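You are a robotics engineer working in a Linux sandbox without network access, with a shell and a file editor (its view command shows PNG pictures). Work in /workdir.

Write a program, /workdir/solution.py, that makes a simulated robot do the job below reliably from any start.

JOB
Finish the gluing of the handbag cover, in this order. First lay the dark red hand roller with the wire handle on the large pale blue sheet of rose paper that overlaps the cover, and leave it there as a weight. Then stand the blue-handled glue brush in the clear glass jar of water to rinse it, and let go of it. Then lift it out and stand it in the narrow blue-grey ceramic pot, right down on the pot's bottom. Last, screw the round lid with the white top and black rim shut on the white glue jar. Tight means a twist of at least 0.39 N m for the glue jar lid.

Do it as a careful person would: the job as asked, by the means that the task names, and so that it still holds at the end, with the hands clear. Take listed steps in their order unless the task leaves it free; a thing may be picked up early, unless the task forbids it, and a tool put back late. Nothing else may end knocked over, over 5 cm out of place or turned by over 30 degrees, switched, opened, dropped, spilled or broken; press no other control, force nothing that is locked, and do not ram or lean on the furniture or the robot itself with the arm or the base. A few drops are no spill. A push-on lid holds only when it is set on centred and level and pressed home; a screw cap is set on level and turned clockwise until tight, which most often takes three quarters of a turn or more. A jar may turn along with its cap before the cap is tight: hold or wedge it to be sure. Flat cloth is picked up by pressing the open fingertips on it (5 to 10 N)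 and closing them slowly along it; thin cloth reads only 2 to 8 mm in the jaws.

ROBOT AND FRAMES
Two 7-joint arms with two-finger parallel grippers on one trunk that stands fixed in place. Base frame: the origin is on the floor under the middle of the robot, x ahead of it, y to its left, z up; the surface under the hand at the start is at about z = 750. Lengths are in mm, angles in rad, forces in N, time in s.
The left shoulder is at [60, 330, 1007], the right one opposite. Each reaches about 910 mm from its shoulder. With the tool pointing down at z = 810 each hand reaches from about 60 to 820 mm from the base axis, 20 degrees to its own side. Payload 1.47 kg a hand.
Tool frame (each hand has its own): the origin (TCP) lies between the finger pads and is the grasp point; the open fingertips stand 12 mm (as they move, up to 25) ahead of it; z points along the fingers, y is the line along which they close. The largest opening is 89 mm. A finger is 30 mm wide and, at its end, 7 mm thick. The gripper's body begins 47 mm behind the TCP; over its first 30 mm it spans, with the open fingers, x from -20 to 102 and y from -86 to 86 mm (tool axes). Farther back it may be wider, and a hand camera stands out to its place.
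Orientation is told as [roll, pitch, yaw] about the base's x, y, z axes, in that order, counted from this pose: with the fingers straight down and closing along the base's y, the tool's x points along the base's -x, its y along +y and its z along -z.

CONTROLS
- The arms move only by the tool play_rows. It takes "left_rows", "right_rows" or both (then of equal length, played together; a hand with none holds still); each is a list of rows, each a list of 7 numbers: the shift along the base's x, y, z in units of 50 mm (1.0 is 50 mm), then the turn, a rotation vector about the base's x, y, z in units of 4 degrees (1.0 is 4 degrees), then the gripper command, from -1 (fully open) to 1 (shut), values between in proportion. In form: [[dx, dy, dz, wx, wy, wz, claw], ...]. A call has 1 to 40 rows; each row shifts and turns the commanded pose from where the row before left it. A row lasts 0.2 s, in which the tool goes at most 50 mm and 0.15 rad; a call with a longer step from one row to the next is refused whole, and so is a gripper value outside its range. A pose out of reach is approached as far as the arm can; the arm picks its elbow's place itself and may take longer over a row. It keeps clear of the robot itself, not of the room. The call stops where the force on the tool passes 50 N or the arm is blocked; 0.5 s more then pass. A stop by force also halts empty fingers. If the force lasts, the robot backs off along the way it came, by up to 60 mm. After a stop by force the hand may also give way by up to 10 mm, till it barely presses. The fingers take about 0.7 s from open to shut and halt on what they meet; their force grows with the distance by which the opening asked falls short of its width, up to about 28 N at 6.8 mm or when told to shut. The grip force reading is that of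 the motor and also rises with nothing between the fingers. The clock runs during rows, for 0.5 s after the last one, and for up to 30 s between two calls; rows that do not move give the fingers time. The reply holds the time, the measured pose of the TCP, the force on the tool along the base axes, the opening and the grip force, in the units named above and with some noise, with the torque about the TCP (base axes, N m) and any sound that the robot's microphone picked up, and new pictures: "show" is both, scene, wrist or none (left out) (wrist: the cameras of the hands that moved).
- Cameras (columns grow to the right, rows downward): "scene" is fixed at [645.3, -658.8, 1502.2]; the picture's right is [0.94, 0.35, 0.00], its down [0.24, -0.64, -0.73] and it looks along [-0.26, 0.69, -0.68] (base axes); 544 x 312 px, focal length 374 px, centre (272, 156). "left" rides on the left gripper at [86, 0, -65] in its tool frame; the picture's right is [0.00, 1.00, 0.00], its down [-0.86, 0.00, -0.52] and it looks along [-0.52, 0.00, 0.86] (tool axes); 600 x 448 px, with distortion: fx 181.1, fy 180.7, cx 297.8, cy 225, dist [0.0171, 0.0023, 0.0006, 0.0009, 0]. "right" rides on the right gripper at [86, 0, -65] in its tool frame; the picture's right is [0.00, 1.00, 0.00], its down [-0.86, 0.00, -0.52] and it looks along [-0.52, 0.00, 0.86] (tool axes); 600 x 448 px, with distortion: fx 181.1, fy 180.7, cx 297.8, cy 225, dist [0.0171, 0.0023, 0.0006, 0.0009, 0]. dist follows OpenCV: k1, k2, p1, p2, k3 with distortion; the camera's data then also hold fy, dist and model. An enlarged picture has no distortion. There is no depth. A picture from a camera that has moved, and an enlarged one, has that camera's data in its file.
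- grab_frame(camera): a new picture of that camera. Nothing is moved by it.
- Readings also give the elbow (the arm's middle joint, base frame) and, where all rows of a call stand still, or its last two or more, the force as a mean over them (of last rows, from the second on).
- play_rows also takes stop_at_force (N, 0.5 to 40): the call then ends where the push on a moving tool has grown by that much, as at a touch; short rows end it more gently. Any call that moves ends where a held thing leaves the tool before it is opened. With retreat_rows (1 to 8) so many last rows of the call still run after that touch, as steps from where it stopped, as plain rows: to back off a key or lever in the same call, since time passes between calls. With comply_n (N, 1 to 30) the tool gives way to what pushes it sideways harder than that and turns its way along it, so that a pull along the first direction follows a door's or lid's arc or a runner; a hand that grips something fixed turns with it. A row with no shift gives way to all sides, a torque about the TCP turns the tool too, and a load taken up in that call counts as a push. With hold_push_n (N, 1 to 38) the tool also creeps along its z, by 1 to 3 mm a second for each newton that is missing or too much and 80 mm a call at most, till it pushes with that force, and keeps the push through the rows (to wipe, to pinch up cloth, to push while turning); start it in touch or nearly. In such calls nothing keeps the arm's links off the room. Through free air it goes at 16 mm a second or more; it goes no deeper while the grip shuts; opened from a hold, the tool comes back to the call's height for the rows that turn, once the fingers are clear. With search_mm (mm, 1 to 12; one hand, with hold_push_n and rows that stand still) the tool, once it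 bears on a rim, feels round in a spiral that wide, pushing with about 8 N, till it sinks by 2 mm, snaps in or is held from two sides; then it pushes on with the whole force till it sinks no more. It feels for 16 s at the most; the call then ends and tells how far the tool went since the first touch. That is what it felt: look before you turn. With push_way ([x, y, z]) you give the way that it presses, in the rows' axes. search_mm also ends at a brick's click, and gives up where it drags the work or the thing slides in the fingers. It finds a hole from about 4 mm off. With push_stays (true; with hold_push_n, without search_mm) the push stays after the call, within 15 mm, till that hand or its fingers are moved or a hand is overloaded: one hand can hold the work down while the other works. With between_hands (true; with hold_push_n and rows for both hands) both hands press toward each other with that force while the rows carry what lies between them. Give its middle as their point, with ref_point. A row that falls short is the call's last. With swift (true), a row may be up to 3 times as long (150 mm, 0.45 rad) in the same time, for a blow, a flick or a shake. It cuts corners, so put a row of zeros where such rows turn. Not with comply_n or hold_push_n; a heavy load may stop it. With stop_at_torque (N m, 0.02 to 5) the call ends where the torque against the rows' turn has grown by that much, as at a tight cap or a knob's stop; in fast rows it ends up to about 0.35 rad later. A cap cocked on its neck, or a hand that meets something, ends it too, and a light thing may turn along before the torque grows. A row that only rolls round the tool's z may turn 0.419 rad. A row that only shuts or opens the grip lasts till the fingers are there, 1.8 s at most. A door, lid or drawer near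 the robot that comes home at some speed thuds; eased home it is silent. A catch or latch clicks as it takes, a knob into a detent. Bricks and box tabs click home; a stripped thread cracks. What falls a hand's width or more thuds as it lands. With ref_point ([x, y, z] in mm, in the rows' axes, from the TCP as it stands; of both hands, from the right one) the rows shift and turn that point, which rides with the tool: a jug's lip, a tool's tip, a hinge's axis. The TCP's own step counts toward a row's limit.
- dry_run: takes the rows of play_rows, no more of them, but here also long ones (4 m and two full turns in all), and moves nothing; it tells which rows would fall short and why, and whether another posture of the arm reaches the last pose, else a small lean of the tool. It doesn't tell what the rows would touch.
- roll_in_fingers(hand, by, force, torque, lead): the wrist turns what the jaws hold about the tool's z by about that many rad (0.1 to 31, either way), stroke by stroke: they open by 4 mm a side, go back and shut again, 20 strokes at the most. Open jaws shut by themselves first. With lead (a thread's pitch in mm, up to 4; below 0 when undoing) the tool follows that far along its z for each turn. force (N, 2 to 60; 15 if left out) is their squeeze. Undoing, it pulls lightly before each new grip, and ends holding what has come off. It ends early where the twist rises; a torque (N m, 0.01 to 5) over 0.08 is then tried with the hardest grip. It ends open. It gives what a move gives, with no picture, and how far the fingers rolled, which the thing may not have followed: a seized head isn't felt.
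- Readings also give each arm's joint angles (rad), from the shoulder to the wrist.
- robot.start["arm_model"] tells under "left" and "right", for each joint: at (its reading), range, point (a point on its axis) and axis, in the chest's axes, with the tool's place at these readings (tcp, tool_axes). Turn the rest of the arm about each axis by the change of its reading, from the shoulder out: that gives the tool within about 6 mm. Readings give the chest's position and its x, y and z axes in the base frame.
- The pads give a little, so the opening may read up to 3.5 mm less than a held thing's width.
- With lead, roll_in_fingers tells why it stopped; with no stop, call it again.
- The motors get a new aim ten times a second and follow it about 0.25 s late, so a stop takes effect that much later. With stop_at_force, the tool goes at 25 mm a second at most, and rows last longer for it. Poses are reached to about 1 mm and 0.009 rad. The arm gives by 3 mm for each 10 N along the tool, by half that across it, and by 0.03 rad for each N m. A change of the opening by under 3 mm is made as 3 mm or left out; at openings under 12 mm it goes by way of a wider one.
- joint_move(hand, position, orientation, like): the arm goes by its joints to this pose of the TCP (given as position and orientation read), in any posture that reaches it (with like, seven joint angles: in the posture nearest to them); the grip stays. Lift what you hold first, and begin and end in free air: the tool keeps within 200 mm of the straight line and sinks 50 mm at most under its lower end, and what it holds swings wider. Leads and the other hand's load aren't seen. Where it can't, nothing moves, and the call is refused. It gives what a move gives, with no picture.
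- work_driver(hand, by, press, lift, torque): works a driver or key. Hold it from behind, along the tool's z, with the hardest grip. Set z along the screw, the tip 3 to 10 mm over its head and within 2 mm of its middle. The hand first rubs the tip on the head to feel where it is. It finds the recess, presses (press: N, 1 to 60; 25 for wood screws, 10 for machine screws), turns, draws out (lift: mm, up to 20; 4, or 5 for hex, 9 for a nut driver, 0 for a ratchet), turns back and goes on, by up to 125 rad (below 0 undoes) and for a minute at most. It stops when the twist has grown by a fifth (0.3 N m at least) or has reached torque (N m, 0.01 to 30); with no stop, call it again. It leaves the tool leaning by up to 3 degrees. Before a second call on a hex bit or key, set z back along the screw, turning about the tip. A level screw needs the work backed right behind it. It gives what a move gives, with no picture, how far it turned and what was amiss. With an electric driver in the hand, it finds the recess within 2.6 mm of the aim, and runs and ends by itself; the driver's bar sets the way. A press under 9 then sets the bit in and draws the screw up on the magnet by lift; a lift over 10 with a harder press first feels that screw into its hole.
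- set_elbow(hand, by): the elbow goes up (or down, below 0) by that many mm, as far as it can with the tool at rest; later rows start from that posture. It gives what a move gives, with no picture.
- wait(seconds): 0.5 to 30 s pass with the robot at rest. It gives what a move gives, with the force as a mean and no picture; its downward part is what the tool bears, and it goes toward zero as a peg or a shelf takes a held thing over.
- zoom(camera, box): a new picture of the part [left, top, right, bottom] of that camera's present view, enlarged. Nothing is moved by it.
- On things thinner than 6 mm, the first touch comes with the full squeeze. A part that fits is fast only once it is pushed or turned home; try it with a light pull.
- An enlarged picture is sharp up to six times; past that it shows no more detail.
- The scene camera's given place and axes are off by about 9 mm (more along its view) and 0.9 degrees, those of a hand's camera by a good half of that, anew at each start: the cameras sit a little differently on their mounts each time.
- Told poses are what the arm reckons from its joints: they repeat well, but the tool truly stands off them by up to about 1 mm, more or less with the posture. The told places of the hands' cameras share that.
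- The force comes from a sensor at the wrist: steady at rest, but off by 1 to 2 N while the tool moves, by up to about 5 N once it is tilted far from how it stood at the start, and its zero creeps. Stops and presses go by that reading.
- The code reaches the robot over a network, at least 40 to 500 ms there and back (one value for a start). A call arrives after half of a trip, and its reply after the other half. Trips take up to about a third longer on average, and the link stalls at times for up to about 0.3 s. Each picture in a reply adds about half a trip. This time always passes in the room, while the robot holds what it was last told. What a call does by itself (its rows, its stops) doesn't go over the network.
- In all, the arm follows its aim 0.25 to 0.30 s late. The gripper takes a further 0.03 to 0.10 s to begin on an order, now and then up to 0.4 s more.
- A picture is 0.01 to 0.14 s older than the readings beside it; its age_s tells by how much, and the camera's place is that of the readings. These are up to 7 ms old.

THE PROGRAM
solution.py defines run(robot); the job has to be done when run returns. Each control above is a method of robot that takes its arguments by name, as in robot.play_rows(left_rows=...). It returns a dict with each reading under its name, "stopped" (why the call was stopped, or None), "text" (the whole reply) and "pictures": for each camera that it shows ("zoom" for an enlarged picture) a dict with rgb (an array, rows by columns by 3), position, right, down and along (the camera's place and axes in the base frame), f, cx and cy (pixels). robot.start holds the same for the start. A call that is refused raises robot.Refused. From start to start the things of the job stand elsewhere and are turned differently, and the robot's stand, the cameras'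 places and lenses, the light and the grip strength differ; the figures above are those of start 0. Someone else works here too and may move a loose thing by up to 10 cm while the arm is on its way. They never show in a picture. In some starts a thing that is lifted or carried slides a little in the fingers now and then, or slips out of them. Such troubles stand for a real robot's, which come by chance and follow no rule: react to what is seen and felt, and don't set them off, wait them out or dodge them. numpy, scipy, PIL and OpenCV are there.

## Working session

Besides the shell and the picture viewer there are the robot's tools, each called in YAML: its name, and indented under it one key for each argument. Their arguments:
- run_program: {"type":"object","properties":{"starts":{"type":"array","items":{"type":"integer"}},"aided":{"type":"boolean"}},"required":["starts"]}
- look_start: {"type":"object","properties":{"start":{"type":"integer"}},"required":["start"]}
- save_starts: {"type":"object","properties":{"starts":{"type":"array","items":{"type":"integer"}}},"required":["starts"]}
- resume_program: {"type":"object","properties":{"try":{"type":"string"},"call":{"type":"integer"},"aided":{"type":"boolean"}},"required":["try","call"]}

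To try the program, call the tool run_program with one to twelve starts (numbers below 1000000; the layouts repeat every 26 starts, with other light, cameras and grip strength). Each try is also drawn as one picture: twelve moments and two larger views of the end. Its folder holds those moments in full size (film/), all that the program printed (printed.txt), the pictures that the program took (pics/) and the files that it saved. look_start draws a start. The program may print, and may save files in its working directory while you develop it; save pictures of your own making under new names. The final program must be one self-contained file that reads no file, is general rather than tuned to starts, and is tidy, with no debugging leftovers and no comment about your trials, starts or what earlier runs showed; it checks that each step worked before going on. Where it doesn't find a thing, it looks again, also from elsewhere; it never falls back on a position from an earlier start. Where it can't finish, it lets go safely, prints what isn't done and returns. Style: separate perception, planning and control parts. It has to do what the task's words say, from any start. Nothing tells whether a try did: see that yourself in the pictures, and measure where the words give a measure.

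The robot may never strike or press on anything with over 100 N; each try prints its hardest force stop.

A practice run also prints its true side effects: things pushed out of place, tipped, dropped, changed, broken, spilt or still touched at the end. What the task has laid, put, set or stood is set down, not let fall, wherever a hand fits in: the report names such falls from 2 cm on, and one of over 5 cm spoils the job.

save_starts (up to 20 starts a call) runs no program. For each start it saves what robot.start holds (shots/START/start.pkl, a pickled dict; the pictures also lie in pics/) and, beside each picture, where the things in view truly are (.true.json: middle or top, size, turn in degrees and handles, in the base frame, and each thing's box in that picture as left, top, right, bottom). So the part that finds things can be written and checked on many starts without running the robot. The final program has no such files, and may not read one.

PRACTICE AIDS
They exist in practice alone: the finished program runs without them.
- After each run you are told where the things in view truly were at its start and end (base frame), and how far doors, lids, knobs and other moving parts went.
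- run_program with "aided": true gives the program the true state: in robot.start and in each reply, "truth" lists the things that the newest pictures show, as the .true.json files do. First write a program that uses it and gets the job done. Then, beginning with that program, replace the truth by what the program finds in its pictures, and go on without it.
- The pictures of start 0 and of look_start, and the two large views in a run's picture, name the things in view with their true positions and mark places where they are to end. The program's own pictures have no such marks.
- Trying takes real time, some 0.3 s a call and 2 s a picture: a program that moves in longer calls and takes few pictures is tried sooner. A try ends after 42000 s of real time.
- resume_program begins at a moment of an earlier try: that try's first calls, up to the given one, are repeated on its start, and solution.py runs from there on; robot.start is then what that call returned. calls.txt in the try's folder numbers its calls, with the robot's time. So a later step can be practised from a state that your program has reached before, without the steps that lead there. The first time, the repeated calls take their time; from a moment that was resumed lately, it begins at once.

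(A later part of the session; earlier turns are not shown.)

```bash
cd /workdir; cat src/50_job.py
```

```text
# =============================================================================
# The job
# =============================================================================

class Job:
    """Does the steps in their order, each after a look over the table; after a setback it takes the step up anew."""

    ATTEMPTS = 6
    STILL = 12.0  # a thing that is farther than this from where it was taken to be calls for a new plan

    def __init__(self, robot):
        link = Link(robot)
        self.hands = {side: Hand(link, side) for side in SIDES}
        self.cameras = {side: Camera() for side in SIDES}
        self.scene = Scene()
        self.planner = Planner(self.scene, lambda: {side: hand.stance for side, hand in self.hands.items()})
        self.surveys = 0
        self.placed = set()  # the things that were set down on purpose when they were last held
        self.jar_home = None  # where the jar was first taken
        self.lid_tight = False

    def do(self):
        steps = {
            "lay the roller on the rose paper": self.lay_roller,
            "stand the brush in the glass of water": lambda: self.stand_brush("glass"),
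            "stand the brush in the pot": lambda: self.stand_brush("pot"),
            "screw the lid tight on the glue jar": self.close_jar,
            "check that everything is still in place": self.check_all,
        }
        for index, step in enumerate(steps.values()):
            if not self.attempt(step):
                print("Not done: " + "; ".join(list(steps)[index:]) + ".")
                return
        print("The job is done.")

    def attempt(self, step):
        for _ in range(self.ATTEMPTS):
            try:
                self.survey()
                step()
                return True
            except Setback as setback:
                print(f"Setback: {setback}.")
                self.free_hands()
        return False

    # Looking

    def view(self, hand):
        return View(hand.picture(), self.cameras[hand.side], hand.pose, hand.gap)

    def close_up(self, hand, point):
        """An enlarged view of the point and what is round it, if the hand's camera has that in sight."""
        whole = View(hand.picture(), self.cameras[hand.side].for_one_posture(), hand.pose, hand.gap)
        self.scene.align(whole)
        centre, size = whole.project(point), np.array(whole.rgb.shape[1::-1])
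        half = size * max(1 / 12, 130.0 * whole.focal[1] / distance(whole.eye, point) / size[1])
        if np.any(centre < half) or np.any(centre + half > size):
            return whole
        return View(hand.enlargement([*(centre - half), *(centre + half)]), whole.camera, whole.tool, whole.gap)

    def survey(self):
        """Look over the whole table with both hands, from other places each time."""
        views = []
        for hand in self.hands.values():
            self.park(hand)
        for hand in self.hands.values():
            for pose in survey_poses(hand.side, self.surveys):
                hand.jump(pose)
                views.append(self.view(hand))
            self.park(hand)
        self.surveys += 1
        known = self.scene.poses
        self.scene.survey(views)
        for name in Scene.ORDER:
            if name in known and name not in self.scene.poses:
                self.look_again(name, known[name])

    def look_again(self, name, pose):
        """Look closely at the place where a thing was that the survey has missed."""
        self.scene.poses[name] = pose
        spot = to_base(pose, SHAPES[name].anchor)
        if self.scene.review([self.close_up(hand, spot) for hand in self.hands.values()], name) is None:
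            del self.scene.poses[name]

    def views_of(self, hand, name):
        """The hand's own view; for the brush off the table, which needs depth, also that of the other hand."""
        views = [self.view(hand)]
        if name == "brush" and (hand.load or self.scene.brush_upright()):
            brush = hand.load_pose if hand.load else self.scene["brush"]
            views.append(self.close_up(self.hands[other_side(hand.side)], to_base(brush, 50.0 * UP)))
        return views

    def review(self, hand, name, views=None):
        """Look at the thing, if need be also with the other hand; how far it is from where it was taken to be."""
        moved = self.scene.review(views or self.views_of(hand, name), name)
        if moved is None:
            moved = self.scene.review([self.close_up(self.hands[other_side(hand.side)], self.scene.place(name))], name)
        if moved is None:
            raise Setback(f"the {name} is not where it was")
        return moved

    def all_still(self, hand, name, views):
        """Look at the thing and at the vessels around it; whether they are all where they were taken to be."""
        busy = [name] + [other.load.name for other in self.hands.values() if other.load]
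        shifts = [self.scene.notice(views[:1], vessel) for vessel in VESSELS if vessel not in busy]
        return max([self.review(hand, name, views), *shifts]) < self.STILL

    def review_load(self, hand, views):
        """See how the load lies in the fingers now."""
        name = hand.load.name
        finding = find_held(views, name, hand.pose, hand.load_pose)
        if finding.merit > 1.0:
            hand.load = Load(name, np.linalg.inv(hand.pose) @ finding.pose)

    # Moving the empty hand

    def park(self, hand):
        if pose_distance(hand.pose, parking_pose(hand.side)) > 15.0:
            hand.jump(parking_pose(hand.side))

    def withdraw(self, hand, back, *spared):
        """Leave for travel height, at first along `back`."""
        if hand.pose[2, 3] < TRAVEL_HEIGHT - 10.0:
            hand.move(way_out(self.planner.room(hand.side, *spared), hand.stance, back))

    def free_hands(self):
        """Bring back what the hands hold, let go of it, and get them out of the way."""
        for hand in sorted(self.hands.values(), key=lambda hand: -hand.pose[2, 3]):
            with suppress(Setback):
                if hand.load:
                    hand.put_back()
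            with suppress(Setback):
                hand.let_go()
                self.withdraw(hand, -hand.pose[:3, 2] if hand.pose[2, 3] > TABLE + 100.0 else UP)
                self.park(hand)

    # Taking and carrying

    def approach(self, hand, name, grip):
        """Come near, looking at the thing on the way; the grip's pose then, or None if something has been moved."""
        relative = np.linalg.inv(self.scene[name]) @ grip.pose
        for length in (FAR, NEAR):
            hand.move([shifted(self.scene[name] @ relative, length * grip.back)])
            if not self.all_still(hand, name, self.views_of(hand, name)):
                return None
        return self.scene[name] @ relative

    def take(self, name, plan):
        """Grasp the thing in the way that `plan()` chooses; the hand that has it."""
        for _ in range(3):
            grip, route = plan()
            hand = self.hands[grip.side]
            hand.jump(route.path[0], [route.joints])
            hand.set_opening(grip.opening)
            pose = self.approach(hand, name, grip)
            if pose is not None:
                self.placed.discard(name)
                self.close_in(hand, name, pose)
                hand.grasp(name, self.scene[name])
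                return hand
            self.withdraw(hand, grip.back)
            self.park(hand)
        raise Setback(f"the {name} does not stay in one place")

    def close_in(self, hand, name, pose):
        """Bring the open fingers round the thing; for a flat one, they first feel for the table."""
        rise = CLEAR_OF_TABLE + finger_depth(pose[:3, :3], WIDTHS[name]) - finger_depth(pose[:3, :3], hand.gap)
        if pose[2, 3] - finger_depth(pose[:3, :3], WIDTHS[name]) > TABLE + CLEAR_OF_TABLE + 1.0 or name == "jar":
            if hand.feel([pose]) and pose_distance(hand.pose, pose) > 6.0:
                raise Setback(f"the fingers have met something on their way to the {name}")
            return
        hand.feel([shifted(pose, (4.0 - rise) * UP)], further=9.0)
        if hand.height_over(pose) + rise > 3.5:
            raise Setback(f"the fingers have met something on their way to the {name}")
        hand.move([shifted(pose, (hand.height_over(pose) + rise) * UP)])

    def carry(self, hand, goals, target):
        """Bring the load over the target, following that if it is moved; the pose in which the load belongs."""
        for _ in range(4):
            goal, route = self.planner.deliver(hand.side, hand.load, goals())
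            before = self.scene.place(target)
            hand.move(route.path[:-1])
            views = self.views_of(hand, hand.load.name)
            if hand.load.name in HELD_SHAPES:
                self.review_load(hand, views)
            if self.all_still(hand, target, views[:1]):
                return shifted(goal.pose, self.scene.place(target) - before)
        raise Setback(f"the {target} does not stay in one place")

    def set_down(self, hand, pose, force=Hand.TOUCH):
        """Lower the load to the pose until it bears on something; how far above the pose it has stopped."""
        tool = pose @ np.linalg.inv(hand.load.pose)
        hand.move([shifted(tool, max(hand.height_over(tool), 4.0) * UP)])
        hand.feel([shifted(tool, 4.0 * UP)], further=12.0, force=force)
        return hand.height_over(tool)

    def bring_down(self, hand, goals):
        """Carry the load to the best of the goals on the bare table, and lower it there."""
        goal, route = self.planner.deliver(hand.side, hand.load, goals)
        hand.move(route.path[:-1])
        self.set_down(hand, goal.pose)

    def leave(self, hand, back):
        """Let go of the load where it is, and draw back."""
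        name = hand.load.name
        self.scene.put(name, hand.load_pose)
        self.placed.add(name)
        hand.move([shifted(hand.pose, UP)])
        hand.let_go()
        self.withdraw(hand, back, name)

    # The steps

    def lay_roller(self):
        if "roller" in self.placed and self.scene.roller_on_paper():
            return
        hand = self.take("roller", self.planner.take_roller)
        pose = self.carry(hand, self.planner.roller_goals, "paper")
        if self.set_down(hand, pose) > 5.0 and self.set_down(hand, pose, force=10.0) > 12.0:
            raise Setback("the roller does not come down on the paper")
        self.leave(hand, UP)
        views = [self.view(hand)]
        self.review(hand, "roller", views)
        self.scene.notice(views, "paper")
        self.park(hand)
        if not self.scene.roller_on_paper():
            raise Setback("the roller does not lie on the paper")

    def take_brush(self, vessel):
        """Take the brush by the end of its handle; if that lies too near something, first move the brush aside."""
        try:
            return self.take("brush", lambda: self.planner.take_brush(vessel))
        except HemmedIn:
            if self.scene.brush_upright():
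                raise
        hand = self.take("brush", self.planner.take_brush_to_clear_it)
        self.bring_down(hand, self.planner.clear_goals(hand.load_pose))
        self.leave(hand, UP)
        self.survey()
        return self.take("brush", lambda: self.planner.take_brush(vessel))

    def stand_brush(self, vessel):
        source = self.scene.vessel_of_brush()
        if "brush" in self.placed and source == vessel:
            return
        hand = self.take_brush(vessel)
        if source:
            hand.move(self.planner.brush_out(hand.pose, hand.load, source))
        failed = []
        for _ in range(3):
            pose = self.carry(hand, lambda: self.planner.brush_goals(vessel, failed), vessel)
            hovering = hand.pose
            if self.set_down(hand, pose) < 10.0 and self.review(hand, vessel) < VESSELS[vessel].radius:
                break
            failed.append(pose)
            hand.move([shifted(hand.pose, -hand.height_over(hovering) * UP)])
        else:
            raise Setback(f"the brush does not get down into the {vessel}")
        self.leave(hand, -hand.pose[:3, 2])
        self.review(hand, "brush")
        self.park(hand)
        if self.scene.vessel_of_brush() != vessel:
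            raise Setback(f"the brush does not stand in the {vessel}")

    def turn_lid_over(self):
        """Stand the overturned lid on its rim, and tip it on against the table, so that it swivels in the fingers."""
        hand = self.take("lid", self.planner.take_overturned_lid)
        self.bring_down(hand, self.planner.rim_goals())
        hand.drag(20.0 * heading(tool_azimuth(hand.pose)))
        self.scene.put("lid", make_pose(np.eye(3), raised(hand.load_pose[:3, 3])))
        hand.let_go()
        self.withdraw(hand, UP, "lid")
        self.survey()
        if self.scene.lid_overturned():
            raise Setback("the lid still lies on its back")

    def move_jar(self, hand, pose):
        if pose_distance(hand.load_pose, pose) > 2 * self.STILL:
            self.bring_down(hand, self.planner.jar_goals(pose))
            self.scene.put("jar", make_pose(np.eye(3), raised(hand.load_pose[:3, 3])))

    def hold_jar(self):
        """One hand takes hold of the jar, and moves it if the other could not work on it there; also its former pose."""
        workplaces = []

        def plan():
            workplaces.append(self.planner.workplace())
            return self.planner.take_jar(workplaces[-1])

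        hand = self.take("jar", plan)
        if self.jar_home is None:
            self.jar_home = self.scene.place("jar")
        home = make_pose(hand.load_pose[:3, :3], self.jar_home)
        self.move_jar(hand, workplaces[-1].pose)
        self.review(hand, "jar")
        return hand, home

    def seat_lid(self, holder):
        """The other hand sets the lid level on the jar's neck; that hand."""
        goal, = self.planner.lid_goals(holder.side)
        seat = shifted(goal.pose, (LID_SEATED - LID_HOVERING) * UP)
        hand = self.take("lid", lambda: self.planner.take_lid(holder.side))
        for attempt in range(3):
            if attempt or not self.scene.lid_on_jar():
                hand.move([goal.pose @ np.linalg.inv(hand.load.pose)] if attempt
                          else self.planner.deliver(hand.side, hand.load, [goal])[1].path)
                self.review_load(hand, [self.view(hand), self.view(holder)])
            self.set_down(hand, seat)
            hand.search_seat()
            if hand.load_pose[2, 3] - seat[2, 3] < 3.5:
                return hand
        raise Setback("the lid does not find the jar's neck")

    def close_jar(self):
        if self.lid_tight:
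            return
        if self.scene.lid_overturned():
            self.turn_lid_over()
        holder, home = self.hold_jar()
        turner = self.seat_lid(holder)
        lid = turner.load_pose
        Screwing(turner, lid, turner_pose(lid[:3, 3], tool_azimuth(holder.pose) + STROKE, LID_HALF_ON)).tighten()
        self.lid_tight = True
        self.scene.put("lid", lid)
        turner.let_go()
        self.withdraw(turner, -turner.pose[:3, 2], "jar", "lid")
        self.park(turner)
        self.move_jar(holder, home)
        self.leave(holder, UP)
        self.park(holder)

    def check_all(self):
        self.lay_roller()
        self.stand_brush("pot")
        if not self.scene.lid_on_jar():
            raise Setback("the lid is not to be seen on the jar")


def run(robot):
    Job(robot).do()
```

```bash
cd /workdir; cat src/34_plans.py
```

```text
# A way to take a thing: the pose of the tool, the direction in which it backs off, the opening before.
Grip = namedtuple("Grip", "cost side pose back opening")
# A place for a held thing: its pose there, and the shifts from there through which it arrives.
Goal = namedtuple("Goal", "cost pose arrival")
# The hand that holds the jar, and the pose of the jar, whose x then points to that hand.
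Workplace = namedtuple("Workplace", "side pose")

WIDTHS = {"roller": 11.5, "brush": 8.8, "lid": 61.0, "jar": 65.5}  # what the jaws read when they hold it
FAR, NEAR = 120.0, 55.0  # from where the hand looks at a thing that it is about to take
CLEAR_OF_TABLE = 1.2
HOLDER_LEAN, TURNER_LEAN, STROKE = deg(65), deg(22), deg(25)
FLIPPER_LEAN, FLIP = deg(38), deg(100)


def finger_depth(rotation, gap):
    """How far the lowest corner of the fingertips lies under the TCP."""
    return 15.0 * abs(rotation[2, 0]) + (gap / 2 + 7.0) * abs(rotation[2, 1]) - fingertip(gap) * rotation[2, 2]


def over_table(rotation, gap, point, across):
    """The pose in which the fingertips just clear the table, with `point` between the pads at x = `across`."""
    ahead = (point[2] - TABLE - CLEAR_OF_TABLE - finger_depth(rotation, gap) - rotation[2, 0] * across) / rotation[2, 2]
    return make_pose(rotation, point, (across, 0.0, ahead))


def tool_azimuth(pose):
    """Where a tool that closes level, with its camera below, leans toward."""
    return azimuth_of(np.cross(pose[:3, 1], UP))


def awkwardness(chain, pose):
    """A guess, without kinematics, at how hard the pose is to reach."""
    wrist = to_base(pose, -247.0 * UP) - chain.shoulder
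    out = np.linalg.norm(wrist[:2])
    facing = unit(wrist * [1.0, 1.0, 0.0]) @ pose[:3, 2]
    return (max(0.0, np.linalg.norm(wrist) - 560.0) / 150.0 + max(0.0, 260.0 - out) / 150.0
            + 0.8 * max(0.0, 0.3 - facing))


def held_pose(name, thing, tool):
    """Where the thing will be in the tool frame once the pads have centred it, and lined it up."""
    pose = np.linalg.inv(tool) @ thing
    if name != "roller":
        pose[:3, :3] = turn([0.0, math.atan2(pose[0, 2], pose[2, 2]), 0.0])
    pose[1, 3] = 0.0
    return pose


def holder_pose(foot, azimuth):
    """The hand takes the jar's body from the side, with its camera on top."""
    return make_pose(leaning(azimuth, HOLDER_LEAN, camera_below=False), raised(foot, 29.0), (0.0, 0.0, 12.0))


def turner_pose(foot, azimuth, height=0.0):
    """The hand holds a lid that is `height` over the table, leaning clear of the hand that holds the jar."""
    grip = over_table(leaning(azimuth, TURNER_LEAN), WIDTHS["lid"], raised(foot, 8.0), 7.0)
    return shifted(grip, height * UP)


def lid_arrival(azimuth):
    """The lid comes in from the turning hand's side, under the other hand's camera."""
    return [35.0 * UP - 60.0 * heading(azimuth), -15.0 * heading(azimuth)]


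class Planner:
    """Chooses hands, grips and routes for the scene as it is known; `stances()` tells where the arms are."""

    def __init__(self, scene, stances):
        self.scene, self.stances = scene, stances

    def room(self, side, *spared):
        return Room(self.scene, self.stances()[other_side(side)], spared)

    def chain(self, side):
        return self.stances()[side].chain

    def take(self, name, grips, sequel=None, spared=()):
        """The best grip and the route to it. `sequel(side, stance, load)` is the route that has to follow."""
        rooms = {side: self.room(side, name, *spared) for side in SIDES}

        def routes_of(grip):
            path = [shifted(grip.pose, length * grip.back) for length in (FAR, 0.0)]
            load = Load(name, held_pose(name, self.scene[name], grip.pose))
            for route in ways_down(rooms[grip.side], self.chain(grip.side), path, grip.opening):
                then = sequel(grip.side, route.end._replace(gap=WIDTHS[name]), load) if sequel else route._replace(cost=0.0)
                yield then and route._replace(cost=route.cost + then.cost)

        ranked = [grip._replace(cost=grip.cost + awkwardness(self.chain(grip.side), grip.pose)) for grip in grips]
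        return self._required(cheapest(ranked, routes_of), f"to take the {name}")

    def bring(self, side, stance, load, goals, patience=6):
        """The best goal and the route to it, or None."""
        room = self.room(side, load.name)
        release = np.linalg.inv(load.pose)

        def routes_of(goal):
            arrival = [shifted(goal.pose @ release, shift) for shift in (*goal.arrival, 0.0)]
            return [way_across(room, stance, load, arrival)] if stance.chain.postures(arrival[-1]) else []

        ranked = [goal._replace(cost=goal.cost + awkwardness(stance.chain, goal.pose @ release)) for goal in goals]
        return cheapest(ranked, routes_of, patience)

    def deliver(self, side, load, goals):
        return self._required(self.bring(side, self.stances()[side], load, goals), f"to carry the {load.name}")

    def then_to(self, goals):
        """A sequel for `take`: the thing has to get to one of the goals."""
        return lambda side, stance, load: (self.bring(side, stance, load, goals, patience=2) or (None, None))[1]

    @staticmethod
    def _required(choice, purpose):
        if choice is None:
            raise HemmedIn(f"there is no free way {purpose}")
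        return choice

    # The roller

    def roller_grips(self):
        """From above, on the two wires of the handle, close behind the roller."""
        point = to_base(self.scene["roller"], (-39.0, 0.0, 6.5))
        azimuth = azimuth_of(self.scene["roller"][:3, 0])
        return [Grip(0.6 * abs(lean) + 0.3 * (flip == 0.0), side,
                     over_table(leaning(azimuth + flip, lean), WIDTHS["roller"], point, 18.0 * lean), UP, 34.0)
                for side in SIDES for flip in (0.0, math.pi) for lean in (0.0, deg(20), -deg(20))]

    def take_roller(self):
        return self.take("roller", self.roller_grips(), self.then_to(self.roller_goals()))

    def roller_goals(self):
        """On the middle of the paper, and along it, with as little turning as may be."""
        now, along = (azimuth_of(self.scene[name][:3, 0]) for name in ("roller", "paper"))
        return [Goal(0.3 * abs(wrap(along + angle - now)) + 0.5 * abs(math.sin(angle)),
                     make_pose(turn(UP * (along + angle)), self.scene.place("paper") + UP, (-35.0, 0.0, 0.0)), [60.0 * UP])
                for angle in np.arange(0.0, 2 * math.pi, deg(30))]

    # The brush

    def standing_brush_grips(self):
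        """Near the handle's end, slanting toward the bristles, which the camera then has in view."""
        poses = [(slant, self.scene["brush"] @ make_pose(turn(UP * roll) @ turn([0.0, -slant, 0.0]), np.zeros(3), 12.0 * UP))
                 for slant in (deg(45), deg(30), deg(60)) for roll in np.arange(0.0, 2 * math.pi, deg(20))]
        return [Grip(0.8 * abs(slant - deg(45)) + 0.6 * abs(pose[2, 1]), side, pose, -pose[:3, 2], 44.0)
                for slant, pose in poses if pose[2, 2] < -0.2 for side in SIDES]

    def lying_brush_grips(self, places):
        """From above, at these places along the handle, of which the first is the best."""
        brush, grips = self.scene["brush"], []
        for along, lean, roll, flip in itertools.product(places, (15.0, 0.0, 30.0, -15.0), (0.0, -12.0, 12.0), (0, 1)):
            rotation = turn(deg(roll) * brush[:3, 2]) @ leaning(azimuth_of(brush[:3, 2]), deg(lean), camera_below=flip)
            pose = over_table(rotation, WIDTHS["brush"], to_base(brush, along * UP), deg(lean) * (11.0 if flip else -11.0))
            cost = abs(along - places[0]) / 25.0 + abs(lean - 15.0) / 70.0 + abs(roll) / 12.0 + 0.8 * flip
            grips += [Grip(cost, side, pose, UP, 26.0) for side in SIDES]
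        return grips

    def brush_goals(self, vessel, failed=()):
        """On the vessel's bottom, leaning away from the hand, as it will when let go.

        In the pot it should not lean toward the jar, and nowhere as in the poses that have `failed`."""
        foot = self.scene.place(vessel)
        lean, aside = (deg(17), 9.0) if vessel == "glass" else (deg(6), 4.0)
        to_jar = self.scene.poses.get("jar", np.eye(4))[:3, 3] - foot
        in_the_way = 0.4 * (vessel == "pot" and np.linalg.norm(to_jar) < 180.0)
        return [Goal(in_the_way * (1.0 + unit(to_jar) @ heading(azimuth))
                     + sum(2.0 for pose in failed if abs(wrap(tool_azimuth(pose) - azimuth)) < deg(30)),
                     make_pose(leaning(azimuth, -lean), foot + VESSEL_FLOOR * UP - aside * heading(azimuth), BRUSH_TIP * UP),
                     [(VESSELS[vessel].height + 25.0) * UP])
                for azimuth in np.arange(0.0, 2 * math.pi, deg(20))]

    def brush_out(self, tool, load, vessel):
        """The path of the tool that sets the brush upright in the middle of the vessel, and then draws it out."""
        brush = tool @ load.pose
        rotation = turn(turn_between(brush[:3, 2], -UP)) @ brush[:3, :3]
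        tip = self.scene.place(vessel) + (VESSEL_FLOOR + 12.0) * UP
        upright = make_pose(rotation, tip, BRUSH_TIP * UP) @ np.linalg.inv(load.pose)
        return [upright, shifted(upright, VESSELS[vessel].height * UP)]

    def brush_out_then_to(self, goals):
        """A sequel for `take`: the brush is drawn out of its vessel, and then has to get to one of the goals."""
        def sequel(side, stance, load):
            path = self.brush_out(stance.pose, load, self.scene.vessel_of_brush())
            room = self.room(side, "brush")
            out = follow(room, stance, path, crowding(room.hand_clearance(sampled(path), stance.gap)))
            then = out and self.then_to(goals)(side, out.end, load)
            return then and then._replace(cost=then.cost + 0.5 * out.cost)
        return sequel

    def take_brush(self, vessel):
        """The grip on the brush and the route to it; with that grip, the brush can be stood in the vessel."""
        sequel = self.brush_out_then_to if self.scene.vessel_of_brush() else self.then_to
        grips = self.standing_brush_grips() if self.scene.brush_upright() else self.lying_brush_grips((0.0, -13.0, 20.0))
        return self.take("brush", grips, sequel(self.brush_goals(vessel)))

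    def clear_goals(self, brush):
        """The lying brush, shifted from this pose to where it has room from end to end."""
        place = raised(brush[:3, 3])
        return [Goal(abs(distance(spot, place) - 90.0) / 200.0, shifted(brush, spot - place), [10.0 * UP])
                for spot in self.free_spots("brush") if self.scene.has_room("brush", raised(spot + 110.0 * brush[:3, 2]))]

    def take_brush_to_clear_it(self):
        """The grip, farther down the handle, with which the lying brush can be moved to a free spot."""
        def sequel(side, stance, load):
            return self.then_to(self.clear_goals(stance.pose @ load.pose))(side, stance, load)
        return self.take("brush", self.lying_brush_grips((60.0, 40.0, 80.0)), sequel)

    # The jar and its lid

    def free_spots(self, name):
        """Places around the thing at which there is room for it."""
        spots = [raised(self.scene.place(name) + length * way) for length in (45.0, 90.0, 140.0, 200.0) for way in circle(10)]
        return [spot for spot in spots if self.scene.has_room(name, spot)]

    def jar_goals(self, pose):
        return [Goal(0.0, pose, [8.0 * UP])]

    def take_jar(self, workplace):
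        """The grip on the jar and the route to it; with that grip, the jar can be brought to the workplace."""
        foot = self.scene.place("jar")
        if distance(workplace.pose[:3, 3], foot) < 1.0:
            azimuths, sequel = [azimuth_of(workplace.pose[:3, 0])], None
        else:
            azimuths, sequel = np.arange(0.0, 2 * math.pi, deg(15)), self.then_to(self.jar_goals(workplace.pose))
        return self.take("jar", [Grip(0.0, workplace.side, holder_pose(foot, azimuth + math.pi), UP, OPEN) for azimuth in azimuths], sequel)

    def take_lid(self, holder):
        """The grip on the lid and the route to it, for the hand that does not hold the jar."""
        side, lid = other_side(holder), self.scene.place("lid")
        if self.scene.lid_on_jar():
            pose = turner_pose(lid, tool_azimuth(self.stances()[holder].pose) + STROKE, lid[2] - TABLE)
            return self.take("lid", [Grip(0.0, side, pose, -pose[:3, 2], OPEN)], spared=["jar"])
        grips = [Grip(0.0, side, turner_pose(lid, azimuth), UP, 78.0) for azimuth in np.arange(0.0, 2 * math.pi, deg(12))]
        return self.take("lid", grips, self.then_to(self.lid_goals(holder)))

    def take_overturned_lid(self):
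        lid = raised(self.scene.place("lid"), 8.0)
        grips = [Grip(0.0, side, over_table(leaning(azimuth, FLIPPER_LEAN), WIDTHS["lid"], lid, 9.0), UP, 78.0)
                 for side in SIDES for azimuth in np.arange(0.0, 2 * math.pi, deg(12))]
        return self.take("lid", grips, self.then_to(self.rim_goals()))

    def rim_goals(self):
        """The overturned lid on its rim, tilted a little past upright, on a free spot toward the table's middle."""
        return [Goal(distance(spot[:2], np.mean(WORK_AREA, 0)) / 400.0,
                     make_pose(leaning(azimuth, -FLIP), spot + LID_RADIUS * UP, LID_HEIGHT / 2 * UP), [30.0 * UP])
                for spot in self.free_spots("lid") for azimuth in np.arange(0.0, 2 * math.pi, deg(30))]

    def turning_room(self, holder):
        return Room(self.scene, holder, ("jar", "lid"))

    def turnings(self, side, holder, foot):
        """The routes on which this hand comes in opposite the holding hand and makes a stroke on the lid."""
        azimuth = tool_azimuth(holder.pose)
        stroke = [turner_pose(foot, azimuth + angle, LID_SEATED) for angle in np.linspace(STROKE, -STROKE, 5)]
        hovering = turner_pose(foot, azimuth + STROKE, LID_HOVERING)
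        path = [shifted(hovering, shift) for shift in (*lid_arrival(azimuth), 0.0)] + stroke
        return ways_down(self.turning_room(holder), self.chain(side), path, 72.0)

    def workplaces(self):
        """Choices of the holding hand and its pose for the screwing, where the jar stands or else nearby."""
        home = self.scene.place("jar")
        options = []
        for side, spot, azimuth in itertools.product(SIDES, [home, *self.free_spots("jar")], np.arange(0.0, 2 * math.pi, deg(15))):
            turner, pose = self.chain(other_side(side)), holder_pose(spot, azimuth)
            lid_reach = distance(self.scene.place("lid")[:2], turner.shoulder[:2])
            cost = (distance(spot, home) / 200.0 + 0.8 * (spot is not home) + max(0.0, lid_reach - 700.0) / 30.0
                    + awkwardness(self.chain(side), pose) + awkwardness(turner, turner_pose(spot, azimuth + math.pi, LID_SEATED))
                    + 0.7 * (1.0 + SIDES[side] * math.sin(azimuth)))
            options.append((cost, side, pose, spot))
        return options

    def workplace(self):
        """Which hand is to hold the jar, and where, while the lid is screwed on."""
        rooms = {side: self.room(side, "jar") for side in SIDES}

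        def routes_of(option):
            _, side, pose, spot = option
            for holding in ways_down(rooms[side], self.chain(side), [shifted(pose, FAR * UP), pose], OPEN)[:1]:
                for turning in self.turnings(other_side(side), holding.end._replace(gap=WIDTHS["jar"]), spot):
                    yield holding._replace(cost=holding.cost + turning.cost)

        (_, side, pose, spot), _ = self._required(cheapest(self.workplaces(), routes_of, 25), "for both hands to the jar")
        return Workplace(side, make_pose(turn(UP * tool_azimuth(pose)), spot))

    def lid_goals(self, holder):
        """Over the jar's neck, turned as for the first stroke."""
        azimuth = tool_azimuth(self.stances()[holder].pose)
        pose = make_pose(turn(UP * (azimuth + STROKE)), self.scene.place("jar") + LID_HOVERING * UP)
        return [Goal(0.0, pose, lid_arrival(azimuth))]


def other_side(side):
    return "left" if side == "right" else "right"


def parking_pose(side):
    """High up beside the table, with the camera facing it."""
    return make_pose(leaning(-SIDES[side] * deg(60), deg(42)), [300.0, SIDES[side] * 500.0, TABLE + 400.0])


def survey_poses(side, number):
    """Three looks at the hand's half of the table, from sides far enough apart to calibrate its camera."""
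    poses = []
    for azimuth, lean, back in ((0.0, 0.0, 170.0), (115.0, -18.0, 90.0), (225.0, 8.0, 200.0)):
        azimuth = SIDES[side] * deg(azimuth + (0.0, -25.0, 20.0)[number % 3])
        eye = raised([470.0, SIDES[side] * 170.0], 380.0) - back * heading(azimuth)
        poses.append(make_pose(leaning(azimuth, deg(lean)), eye, CAMERA_PLACE))
    return poses
```

```bash
cd /workdir; cat src/40_control.py src/00_head.py; cat dev/build.sh dev/ed.py dev/sum.sh
```

```text
# =============================================================================
# Control
# =============================================================================

class Link:
    """The robot, and the newest readings that it gave."""

    def __init__(self, robot):
        self.robot = robot
        self.readings = robot.start

    def call(self, name, **arguments):
        plain = {key: np.asarray(value).tolist() for key, value in arguments.items()}
        try:
            reply = getattr(self.robot, name)(**plain)
        except self.robot.Refused as refusal:
            raise Setback(f"the robot refused a call: {refusal}") from None
        if name not in ("grab_frame", "zoom"):
            self.readings = reply
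        return reply


class Hand:
    """One arm with its gripper and its camera."""

    BRISK, STEADY, SLOW, CREEP = (40.0, 0.14), (24.0, 0.10), (5.0, 0.04), (1.5, 0.02)  # per row
    TOUCH, PUSH, PRESS = 3.5, 5.0, 15.0

    def __init__(self, link, side):
        self.link, self.side = link, side
        self.chain = Chain(link.robot.start, side)
        self.opening = min(self.gap + 0.3, OPEN)
        self.load = None
        self.trail = []  # the poses through which the load has come

    def _reading(self, name):
        return np.array(self.link.readings[f"{self.side}_{name}"])

    @property
    def pose(self):
        rotation = Rotation.from_euler("xyz", self._reading("orientation")).as_matrix() @ FINGERS_DOWN
        return make_pose(rotation, self._reading("position"))

    @property
    def gap(self):
        return float(self._reading("finger_gap"))

    @property
    def stance(self):
        return Stance(self.chain, self.pose, self._reading("joint angles"), self.gap)

    @property
    def load_pose(self):
        return self.pose @ self.load.pose

    def height_over(self, pose):
        return self.pose[2, 3] - pose[2, 3]

    def _row(self, shift=(0.0, 0.0, 0.0), vector=(0.0, 0.0, 0.0)):
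        return [*np.divide(shift, 50.0), *np.divide(vector, deg(4)), 1.0 - 2.0 * self.opening / OPEN]

    def _play(self, rows, **options):
        """Play the rows; whether they were stopped. It is a setback if the load is lost on the way."""
        for first in range(0, len(rows), 40):
            stopped = self.link.call("play_rows", **{f"{self.side}_rows": rows[first:first + 40]}, **options)["stopped"]
            if self.load and not self.holds(self.load.name):
                name, self.load = self.load.name, None
                raise Setback(f"the {name} has slipped out of the fingers")
            if stopped:
                return True
        return False

    def _follow(self, poses, **options):
        steps = zip([self.pose, *poses], poses)
        stopped = self._play([self._row(b[:3, 3] - a[:3, 3], turn_vector(b[:3, :3] @ a[:3, :3].T)) for a, b in steps], **options)
        self.trail += poses[:1 + np.argmin([pose_distance(pose, self.pose) for pose in poses])]
        return stopped

    def _keep_elbow_up(self):
        """The arm picks its elbow's place itself; low down, the elbow would come to a stand against the trunk."""
        sag = self.chain.shoulder[2] + ELBOW_RISE - self._reading("elbow")[2]
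        if sag > 5.0:
            self.link.call("set_elbow", hand=self.side, by=sag + 100.0)

    def move(self, path):
        """Follow the path through free air."""
        stopped = self._follow(densify([self.pose, *path], *(self.STEADY if self.load else self.BRISK)))
        self._keep_elbow_up()
        if not stopped and pose_distance(self.pose, path[-1]) > 3.0:
            stopped = self._follow(densify([self.pose, path[-1]], *self.SLOW))
        if stopped or pose_distance(self.pose, path[-1]) > 8.0:
            raise Setback(f"the {self.side} arm did not get through")

    def feel(self, path, further=0.0, force=TOUCH):
        """Follow the path slowly, and then creep `further` down, but stop at a touch; whether there was one."""
        poses = densify([self.pose, *path], *self.SLOW)
        if further:
            poses += interpolate(poses[-1], shifted(poses[-1], -further * UP), *self.CREEP)
        return self._follow(poses, stop_at_force=force)

    def put_back(self):
        """Take the load back the way it came; where that way is blocked, lower it as far as it goes."""
        start = self.trail[0]
        if self.feel(without_loops(self.trail)[::-1], force=2 * self.TOUCH) and self.height_over(start) > 10.0:
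            self.feel([shifted(self.pose, -self.height_over(start) * UP)])

    def drag(self, shift):
        """Press the load on what it bears on, and then shift it along that."""
        count = math.ceil(np.linalg.norm(shift) / self.CREEP[0])
        self._play([self._row()] * 7 + [self._row(shift / count)] * count, hold_push_n=self.PRESS, push_way=-UP)

    def jump(self, pose, postures=None):
        """Go by the joints, high over the table, to the pose, in the first posture that the robot accepts."""
        if self.pose[2, 3] < TRAVEL_HEIGHT - 80.0 and self.feel([overhead(self.chain, self.pose)], force=self.PRESS):
            raise Setback(f"the {self.side} hand does not get clear of the table")
        angles = Rotation.from_matrix(pose[:3, :3] @ FINGERS_DOWN).as_euler("xyz")
        for joints in postures or self.chain.postures(pose):
            with suppress(Setback):
                self.link.call("joint_move", hand=self.side, position=pose[:3, 3], orientation=angles, like=joints)
                break
        if pose_distance(self.pose, pose) > 15.0:
            raise Setback(f"the {self.side} arm did not get through")

    def set_opening(self, opening):
        self.opening = opening
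        self._play([self._row()] * 3)

    def holds(self, name):
        return abs(self.gap - WIDTHS[name]) < 5.5

    def grasp(self, name, pose):
        """Shut the fingers on the thing that is in this pose."""
        self.set_opening(0.0)
        if not self.holds(name):
            raise Setback(f"the fingers have missed the {name}")
        self.load, self.trail = Load(name, held_pose(name, pose, self.pose)), [self.pose]

    def let_go(self):
        """Open the fingers just clear of what they hold."""
        self.load = None
        self.set_opening(min(self.gap + 24.0, OPEN))

    def search_seat(self):
        """Feel round under a light push until the load sinks into its seat."""
        self._play([self._row()] * 3, hold_push_n=8.0, search_mm=4.0, push_way=-UP)

    def twist(self, point, angle, **options):
        """Turn clockwise about the upright through the point, pushing down lightly; whether that was stopped."""
        count = math.ceil(angle / deg(3))
        return self._play([self._row(vector=-UP * angle / count)] * count + [self._row()], hold_push_n=self.PUSH,
                          push_way=-UP, ref_point=point - self.pose[:3, 3], **options)

    def torque_about(self, point):
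        """The torque on the tool about the upright through the point."""
        lever = (self.pose[:3, 3] - point) / 1000.0
        return (self._reading("wrist_torque") + np.cross(lever, self._reading("contact_force")))[2]

    def picture(self):
        return self.link.call("grab_frame", camera=self.side)["pictures"][self.side]

    def enlargement(self, box):
        return self.link.call("zoom", camera=self.side, box=np.round(box).astype(int))["pictures"]["zoom"]


class Screwing:
    """A hand turns the lid that sits on the jar's neck, stroke by stroke, until it is tight."""

    SNUG, ENOUGH, AIM = 0.13, 0.45, 0.54  # N m; 0.39 count as tight
    COARSE, FINE = deg(12.5), deg(2)

    def __init__(self, hand, lid, grip):
        """`lid` is the lid's pose, and `grip` the hand's at the start of each stroke."""
        self.hand, self.lid, self.grip = hand, lid, grip
        self.snug = False

    def tighten(self):
        """Two strokes running have to show the twist, so that it cannot come from a hand meeting something."""
        twists = [0.0]
        while min(twists[-2:]) < self.ENOUGH:
            if len(twists) > 16:
                raise Setback("the lid does not get tight")
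            twists.append(self._stroke())

    def _stroke(self):
        """Take a new grip and turn, in small steps once the lid is snug; the highest twist."""
        hand, axis = self.hand, self.lid[:3, 3]
        hand.let_go()
        hand.move([self.grip])
        slack = hand.torque_about(axis)
        hand.grasp("lid", self.lid)
        left, twists = 2 * STROKE, [0.0] * 4
        while left > deg(0.5) and twists[-1] < self.AIM and not self.ENOUGH < twists[-4] > twists[-1] - 0.02:
            step = min(left, self.FINE if self.snug else self.COARSE)
            stopped = hand.twist(axis, step, stop_at_torque=self.AIM if self.snug else 0.3)
            twists.append(hand.torque_about(axis) - slack)
            self.snug = self.snug or stopped or twists[-1] > self.SNUG
            left -= step
        return max(twists)
"""Finish the gluing of the handbag cover.

The roller is laid on the rose paper, the brush is rinsed in the glass and stood
in the pot, and the lid is screwed onto the glue jar while the other hand holds it.

Parts: shapes and geometry, perception, planning, control, and the job itself.
Lengths are in mm, angles in rad, forces in N, torques in N m; poses are 4 x 4
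matrices in the base frame.
"""
import itertools
import math
from collections import namedtuple
from contextlib import suppress
from functools import cache, cached_property

import cv2
import numpy as np
from scipy import ndimage
from scipy.linalg import block_diag
from scipy.spatial.distance import cdist
from scipy.spatial.transform import Rotation

deg = math.radians


class Setback(Exception):
    """A step did not go as planned; it can be tried again after a new look."""


class HemmedIn(Setback):
    """No free way was found for a hand."""


#!/bin/bash
# build.sh [final]
cd /workdir; python - "$1" <<'PY'
import glob,sys
parts=[open(f).read().strip('\n') for f in sorted(glob.glob('src/*.py'))]
s='\n\n\n'.join(parts)+'\n'
if sys.argv[1]!='final': s+=open('dev/tap.py').read()
open('solution.py','w').write(s); compile(s,'solution.py','exec'); print(len(s.splitlines()),'lines')
PY
def edit(p,*pairs):
    p='/workdir/'+p; s=open(p).read()
    for a,b in pairs:
        if isinstance(a,tuple):
            assert s.count(a[0])==1,(p,a,s.count(a[0])); i=s.index(a[0]); j=s.index(a[1],i+1) if a[1] else len(s); s=s[:i]+b+s[j:]
        else:
            assert s.count(a)==1,(p,a,s.count(a)); s=s.replace(a,b)
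    open(p,'w').write(s)
#!/bin/bash
# sum.sh RUN [pattern]
for d in $(ls -dv /workdir/runs/$1_start*); do echo "== $(basename $d)"; grep -E "${2:-SETBACK|NOTICE|MISSING|REFUSED|SOUND|STOP|END|None|failed|Trace|Error|held|stroke|search|grasp}" $d/log.txt | grep -v "it sank and bears" | cut -c1-${3:-190}; done
```

```bash
cd /workdir; cat src/10_geometry.py; awk 'length>120 {print FILENAME": "FNR": "$0}' src/2*.py src/32*.py
```

```text
# =============================================================================
# Shapes and geometry
# =============================================================================

TABLE = 750.0
WORK_AREA = (120.0, -540.0), (900.0, 540.0)
CELL = 5.0
UP = np.array([0.0, 0.0, 1.0])
SIDES = {"left": 1.0, "right": -1.0}
FINGERS_DOWN = np.diag([-1.0, 1.0, -1.0])
OPEN = 89.0
CAMERA_PLACE = np.array([86.0, 0.0, -65.0])  # in the tool frame

# Each thing has a frame of its own. That of a vessel, of the lid and of the paper lies in the middle
# of its underside. The roller's lies on the table under its middle, with x pointing away from the
# handle. The brush's lies where its handle is gripped, with z pointing to the bristles.
Vessel = namedtuple("Vessel", "radius height mouth")
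VESSELS = {"glass": Vessel(35.0, 95.0, 32.5), "pot": Vessel(26.0, 85.0, 22.0), "jar": Vessel(33.0, 74.0, 25.0)}
VESSEL_FLOOR = 5.0
LID_RADIUS, LID_TOP_RADIUS, LID_HEIGHT = 31.0, 27.8, 12.5
LID_HOVERING, LID_SEATED, LID_HALF_ON = 87.0, 67.0, 65.5  # heights of its underside over the jar's foot
PAPER_SIZE = np.array([210.0, 148.0])
ROLLER_RADIUS, ROLLER_HANDLE = 11.0, 106.0
BRUSH_END, BRUSH_FERRULE, BRUSH_BRISTLES, BRUSH_TIP = -32.0, 95.0, 119.0, 143.0  # along its z
BRUSH_PROFILE = [-32.0, 18.0, 68.0, 95.0], [3.0, 5.3, 7.0, 5.5]  # the handle's radius along z

# The room that the things take, as cylinders: one end, the other end, the radius.
CYLINDERS = {
    **{name: [((0, 0, 0), (0, 0, vessel.height), vessel.radius)] for name, vessel in VESSELS.items()},
    "lid": [((0, 0, 0), (0, 0, LID_HEIGHT), LID_RADIUS)],
    "roller": [((0, -46, 11), (0, 46, 11), 11.0), ((-16, -42, 8), (-16, 42, 8), 6.0),
               ((-18, 0, 9), (-ROLLER_HANDLE, 0, 9), 9.0)],
    "brush": [((0, 0, BRUSH_END), (0, 0, BRUSH_FERRULE), 6.0), ((0, 0, BRUSH_FERRULE), (0, 0, BRUSH_TIP), 10.0)],
    "paper": [],
}


def unit(v):
    v = np.asarray(v, float)
    return v / np.maximum(np.linalg.norm(v, axis=-1, keepdims=True), 1e-12)


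def distance(a, b):
    return float(np.linalg.norm(np.asarray(a) - b))


def wrap(angle):
    return (angle + math.pi) % (2 * math.pi) - math.pi


def heading(azimuth):
    """Level unit vector(s) at the given azimuth(s)."""
    return np.stack([np.cos(azimuth), np.sin(azimuth), np.zeros_like(azimuth)], -1)


def azimuth_of(v):
    return math.atan2(v[1], v[0])


def raised(xy, height=0.0):
    """The point(s) that high over the table."""
    xy = np.asarray(xy, float)[..., :2]
    return np.concatenate([xy, np.full(xy.shape[:-1] + (1,), TABLE + height)], -1)


def turn(vector):
    return Rotation.from_rotvec(np.asarray(vector, float)).as_matrix()


def turn_vector(matrix):
    return Rotation.from_matrix(matrix).as_rotvec()


def turn_between(a, b):
    """Rotation vector of the shortest turn from direction a to direction b."""
    axis = np.cross(a, b)
    sine = np.linalg.norm(axis)
    return axis * (math.atan2(sine, np.dot(a, b)) / max(sine, 1e-9))


def make_pose(rotation, point, local=(0.0, 0.0, 0.0)):
    """The pose(s) with this rotation whose point `local` lies at `point`."""
    origin = np.asarray(point, float) - rotation @ np.asarray(local, float)
    pose = np.zeros(origin.shape[:-1] + (4, 4))
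    pose[..., :3, :3], pose[..., :3, 3], pose[..., 3, 3] = rotation, origin, 1.0
    return pose


def nudged(pose, twist):
    """The pose(s) after a shift and a turn about its own origin, six numbers in the base's axes."""
    return make_pose(turn(twist[..., 3:]) @ pose[:3, :3], pose[:3, 3] + twist[..., :3])


def shifted(pose, by):
    return make_pose(pose[:3, :3], pose[:3, 3] + by)


def twist_about(pose, vector, point):
    """The twist that gives the pose a small turn about an axis through `point`."""
    return [*np.cross(vector, pose[:3, 3] - point), *vector]


def to_base(pose, points):
    """Points of a frame in the base frame; for many poses, a set of points for each."""
    origin = pose[:3, 3] if pose.ndim == 2 else pose[:, None, :3, 3]
    return np.asarray(points, float) @ np.swapaxes(pose[..., :3, :3], -1, -2) + origin


def to_local(pose, points):
    return (np.asarray(points, float) - pose[:3, 3]) @ pose[:3, :3]


def leaning(azimuth, lean, camera_below=True):
    """Tool axes with the fingers `lean` off straight down, toward `azimuth`, closing level."""
    roll = 0.0 if camera_below else math.pi
    return turn(UP * azimuth) @ turn([0.0, -lean, 0.0]) @ turn(UP * roll) @ FINGERS_DOWN


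def pose_distance(a, b):
    """How far apart two poses are, with a turn counted as at 150 mm from its axis."""
    return math.hypot(distance(a[:3, 3], b[:3, 3]), 150.0 * np.linalg.norm(turn_vector(a[:3, :3] @ b[:3, :3].T)))


def interpolate(start, goal, step, step_turn):
    """Poses on the straight way from start (left out) to goal."""
    shift = goal[:3, 3] - start[:3, 3]
    vector = turn_vector(goal[:3, :3] @ start[:3, :3].T)
    count = max(1, math.ceil(max(np.linalg.norm(shift) / step, np.linalg.norm(vector) / step_turn)))
    return [make_pose(turn(vector * k) @ start[:3, :3], start[:3, 3] + shift * k)
            for k in np.arange(1, count + 1) / count]


def densify(path, step, step_turn):
    """The path with poses put in between, its first pose left out."""
    return [pose for a, b in zip(path, path[1:]) for pose in interpolate(a, b, step, step_turn)]


def without_loops(path):
    """The path with every stretch left out that comes back to where it began."""
    places = np.array(path)[:, :3, 3]
    index, kept = 0, []
    while index < len(path):
        kept.append(path[index])
        index = max(index + 1, np.flatnonzero(np.linalg.norm(places - places[index], axis=1) < 3.0).max())
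    return kept


def fingertip(gap):
    """How far the fingertips stand ahead of the TCP; the fingers swing on 55 mm links."""
    return math.sqrt(55.0 ** 2 - (gap / 2 - 8.9) ** 2) - 30.0


def hand_boxes(gap):
    """The hand as boxes in the tool frame: array of (low corner, high corner)."""
    y, z = gap / 2, fingertip(gap)
    finger = [
        [(-15.5, y, z - 42), (15.5, y + 7, z)],
        [(-11, y + 7, z - 42), (11, y + 14, z - 10)],
        [(-15, y + 2, z - 58), (15, y + 27, z - 42)],
        [(-15, y - 8, z - 72), (15, y + 40, z - 58)],
        [(-8, 30, -90), (8, y + 51, z - 68)],
    ]
    mirrored = [[(a[0], -b[1], a[2]), (b[0], -a[1], b[2])] for a, b in finger]
    body = [
        [(-31, -52, -80), (31, 52, -47)],
        [(-37, -52, -150), (37, 52, -80)],
        [(-40, -53, -250), (40, 53, -150)],
        [(-58, -16, -122), (-30, 16, -82)],
        [(30, -6, -128), (80, 6, -88)],
        [(73, -14, -101), (109, 14, -67)],
    ]
    return np.array(finger + mirrored + body, float)


def box_corners(boxes):
    """The eight corners of each box."""
    choice = np.array(list(itertools.product((0, 1), repeat=3)))
    return boxes[:, choice, np.arange(3)]


def along_z(distances):
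    return np.multiply.outer(distances, UP)


def circle(count):
    return heading(np.arange(count) * 2 * math.pi / count)


def outside(excess):
    """Signed distance from a body, given by how far a point lies beyond it in each of its directions."""
    return np.linalg.norm(np.maximum(excess, 0.0), axis=-1) + np.minimum(excess.max(-1), 0.0)


def thing_distance(name, pose, points):
    """How far the points are from the thing."""
    nearest = np.full(points.shape[:-1], np.inf)
    for start, end, radius in CYLINDERS[name]:
        start, end = to_base(pose, [start, end])
        offset = points - (start + end) / 2
        along = offset @ unit(end - start)
        across = np.sqrt(np.maximum(np.einsum("...i,...i", offset, offset) - along ** 2, 0.0))
        nearest = np.minimum(nearest, outside(np.stack([across - radius, np.abs(along) - distance(start, end) / 2], -1)))
    return nearest


@cache
def thing_points(name):
    """Points all over the thing, in its frame."""
    parts = []
    for start, end, radius in CYLINDERS[name]:
        ring = radius * circle(4 + int(radius / 2)) @ turn(turn_between(UP, np.subtract(end, start))).T
        parts.append((np.linspace(start, end, 2 + int(distance(start, end) / 14))[:, None] + ring).reshape(-1, 3))
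    return np.vstack(parts)


@cache
def hand_points(gap):
    """Points all over the hand, in the tool frame."""
    parts = []
    for low, high in hand_boxes(gap):
        spacing = 13.0 if high[2] > -100 else 24.0
        grid = np.array(list(itertools.product(*(np.linspace(a, b, 2 + int((b - a) / spacing)) for a, b in zip(low, high)))))
        parts.append(grid[((grid == low) | (grid == high)).any(1)])
    return np.vstack(parts)


src/20_views.py: 114:             "lid": np.maximum(pale * ramp(blue, 0.8, 1.0), ramp(light, -0.2, 0.1) * ramp(np.abs(blue - 1.17), 0.2, 0.1)),
src/22_shapes.py: 106:         return [flat_edge(self.colour, "tint", poses, LID_HEIGHT * UP + LID_TOP_RADIUS * circle(32), circle(32), eye, 15.0)]
src/22_shapes.py: 148:         return [Patch("handle", spots), Patch(self.absent, spots + 20.0 * circle(8), lacking=True)] if self.absent else []
src/22_shapes.py: 154:         sides = rod_sides("handle", "handle", to_base(poses, along_z(along)), way, np.interp(along, *BRUSH_PROFILE), eye)
src/24_fitting.py: 14:     return ((values * weights).sum((0, 2)) + 0.05) / (weights.sum((0, 2)) + 0.1), seen.mean(2).sum(0) / math.sqrt(len(seen))
src/26_scene.py: 38:     free = find_near(views, shape, upright, np.vstack([tilts, np.diag([9.0, 9.0, 1.5, 0.0, 0.0, 0.0])[:3]]), (3, 3, 1, 1, 0))
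src/26_scene.py: 120:             findings += [find_standing_brush(views, vessel, self.place(vessel)) for vessel in STANDING_BRUSH if vessel in self.poses]
src/32_routes.py: 67:     return Route(path, stance.joints, stance._replace(pose=path[-1], joints=postures[-1]), cost) if cost < math.inf else None
```

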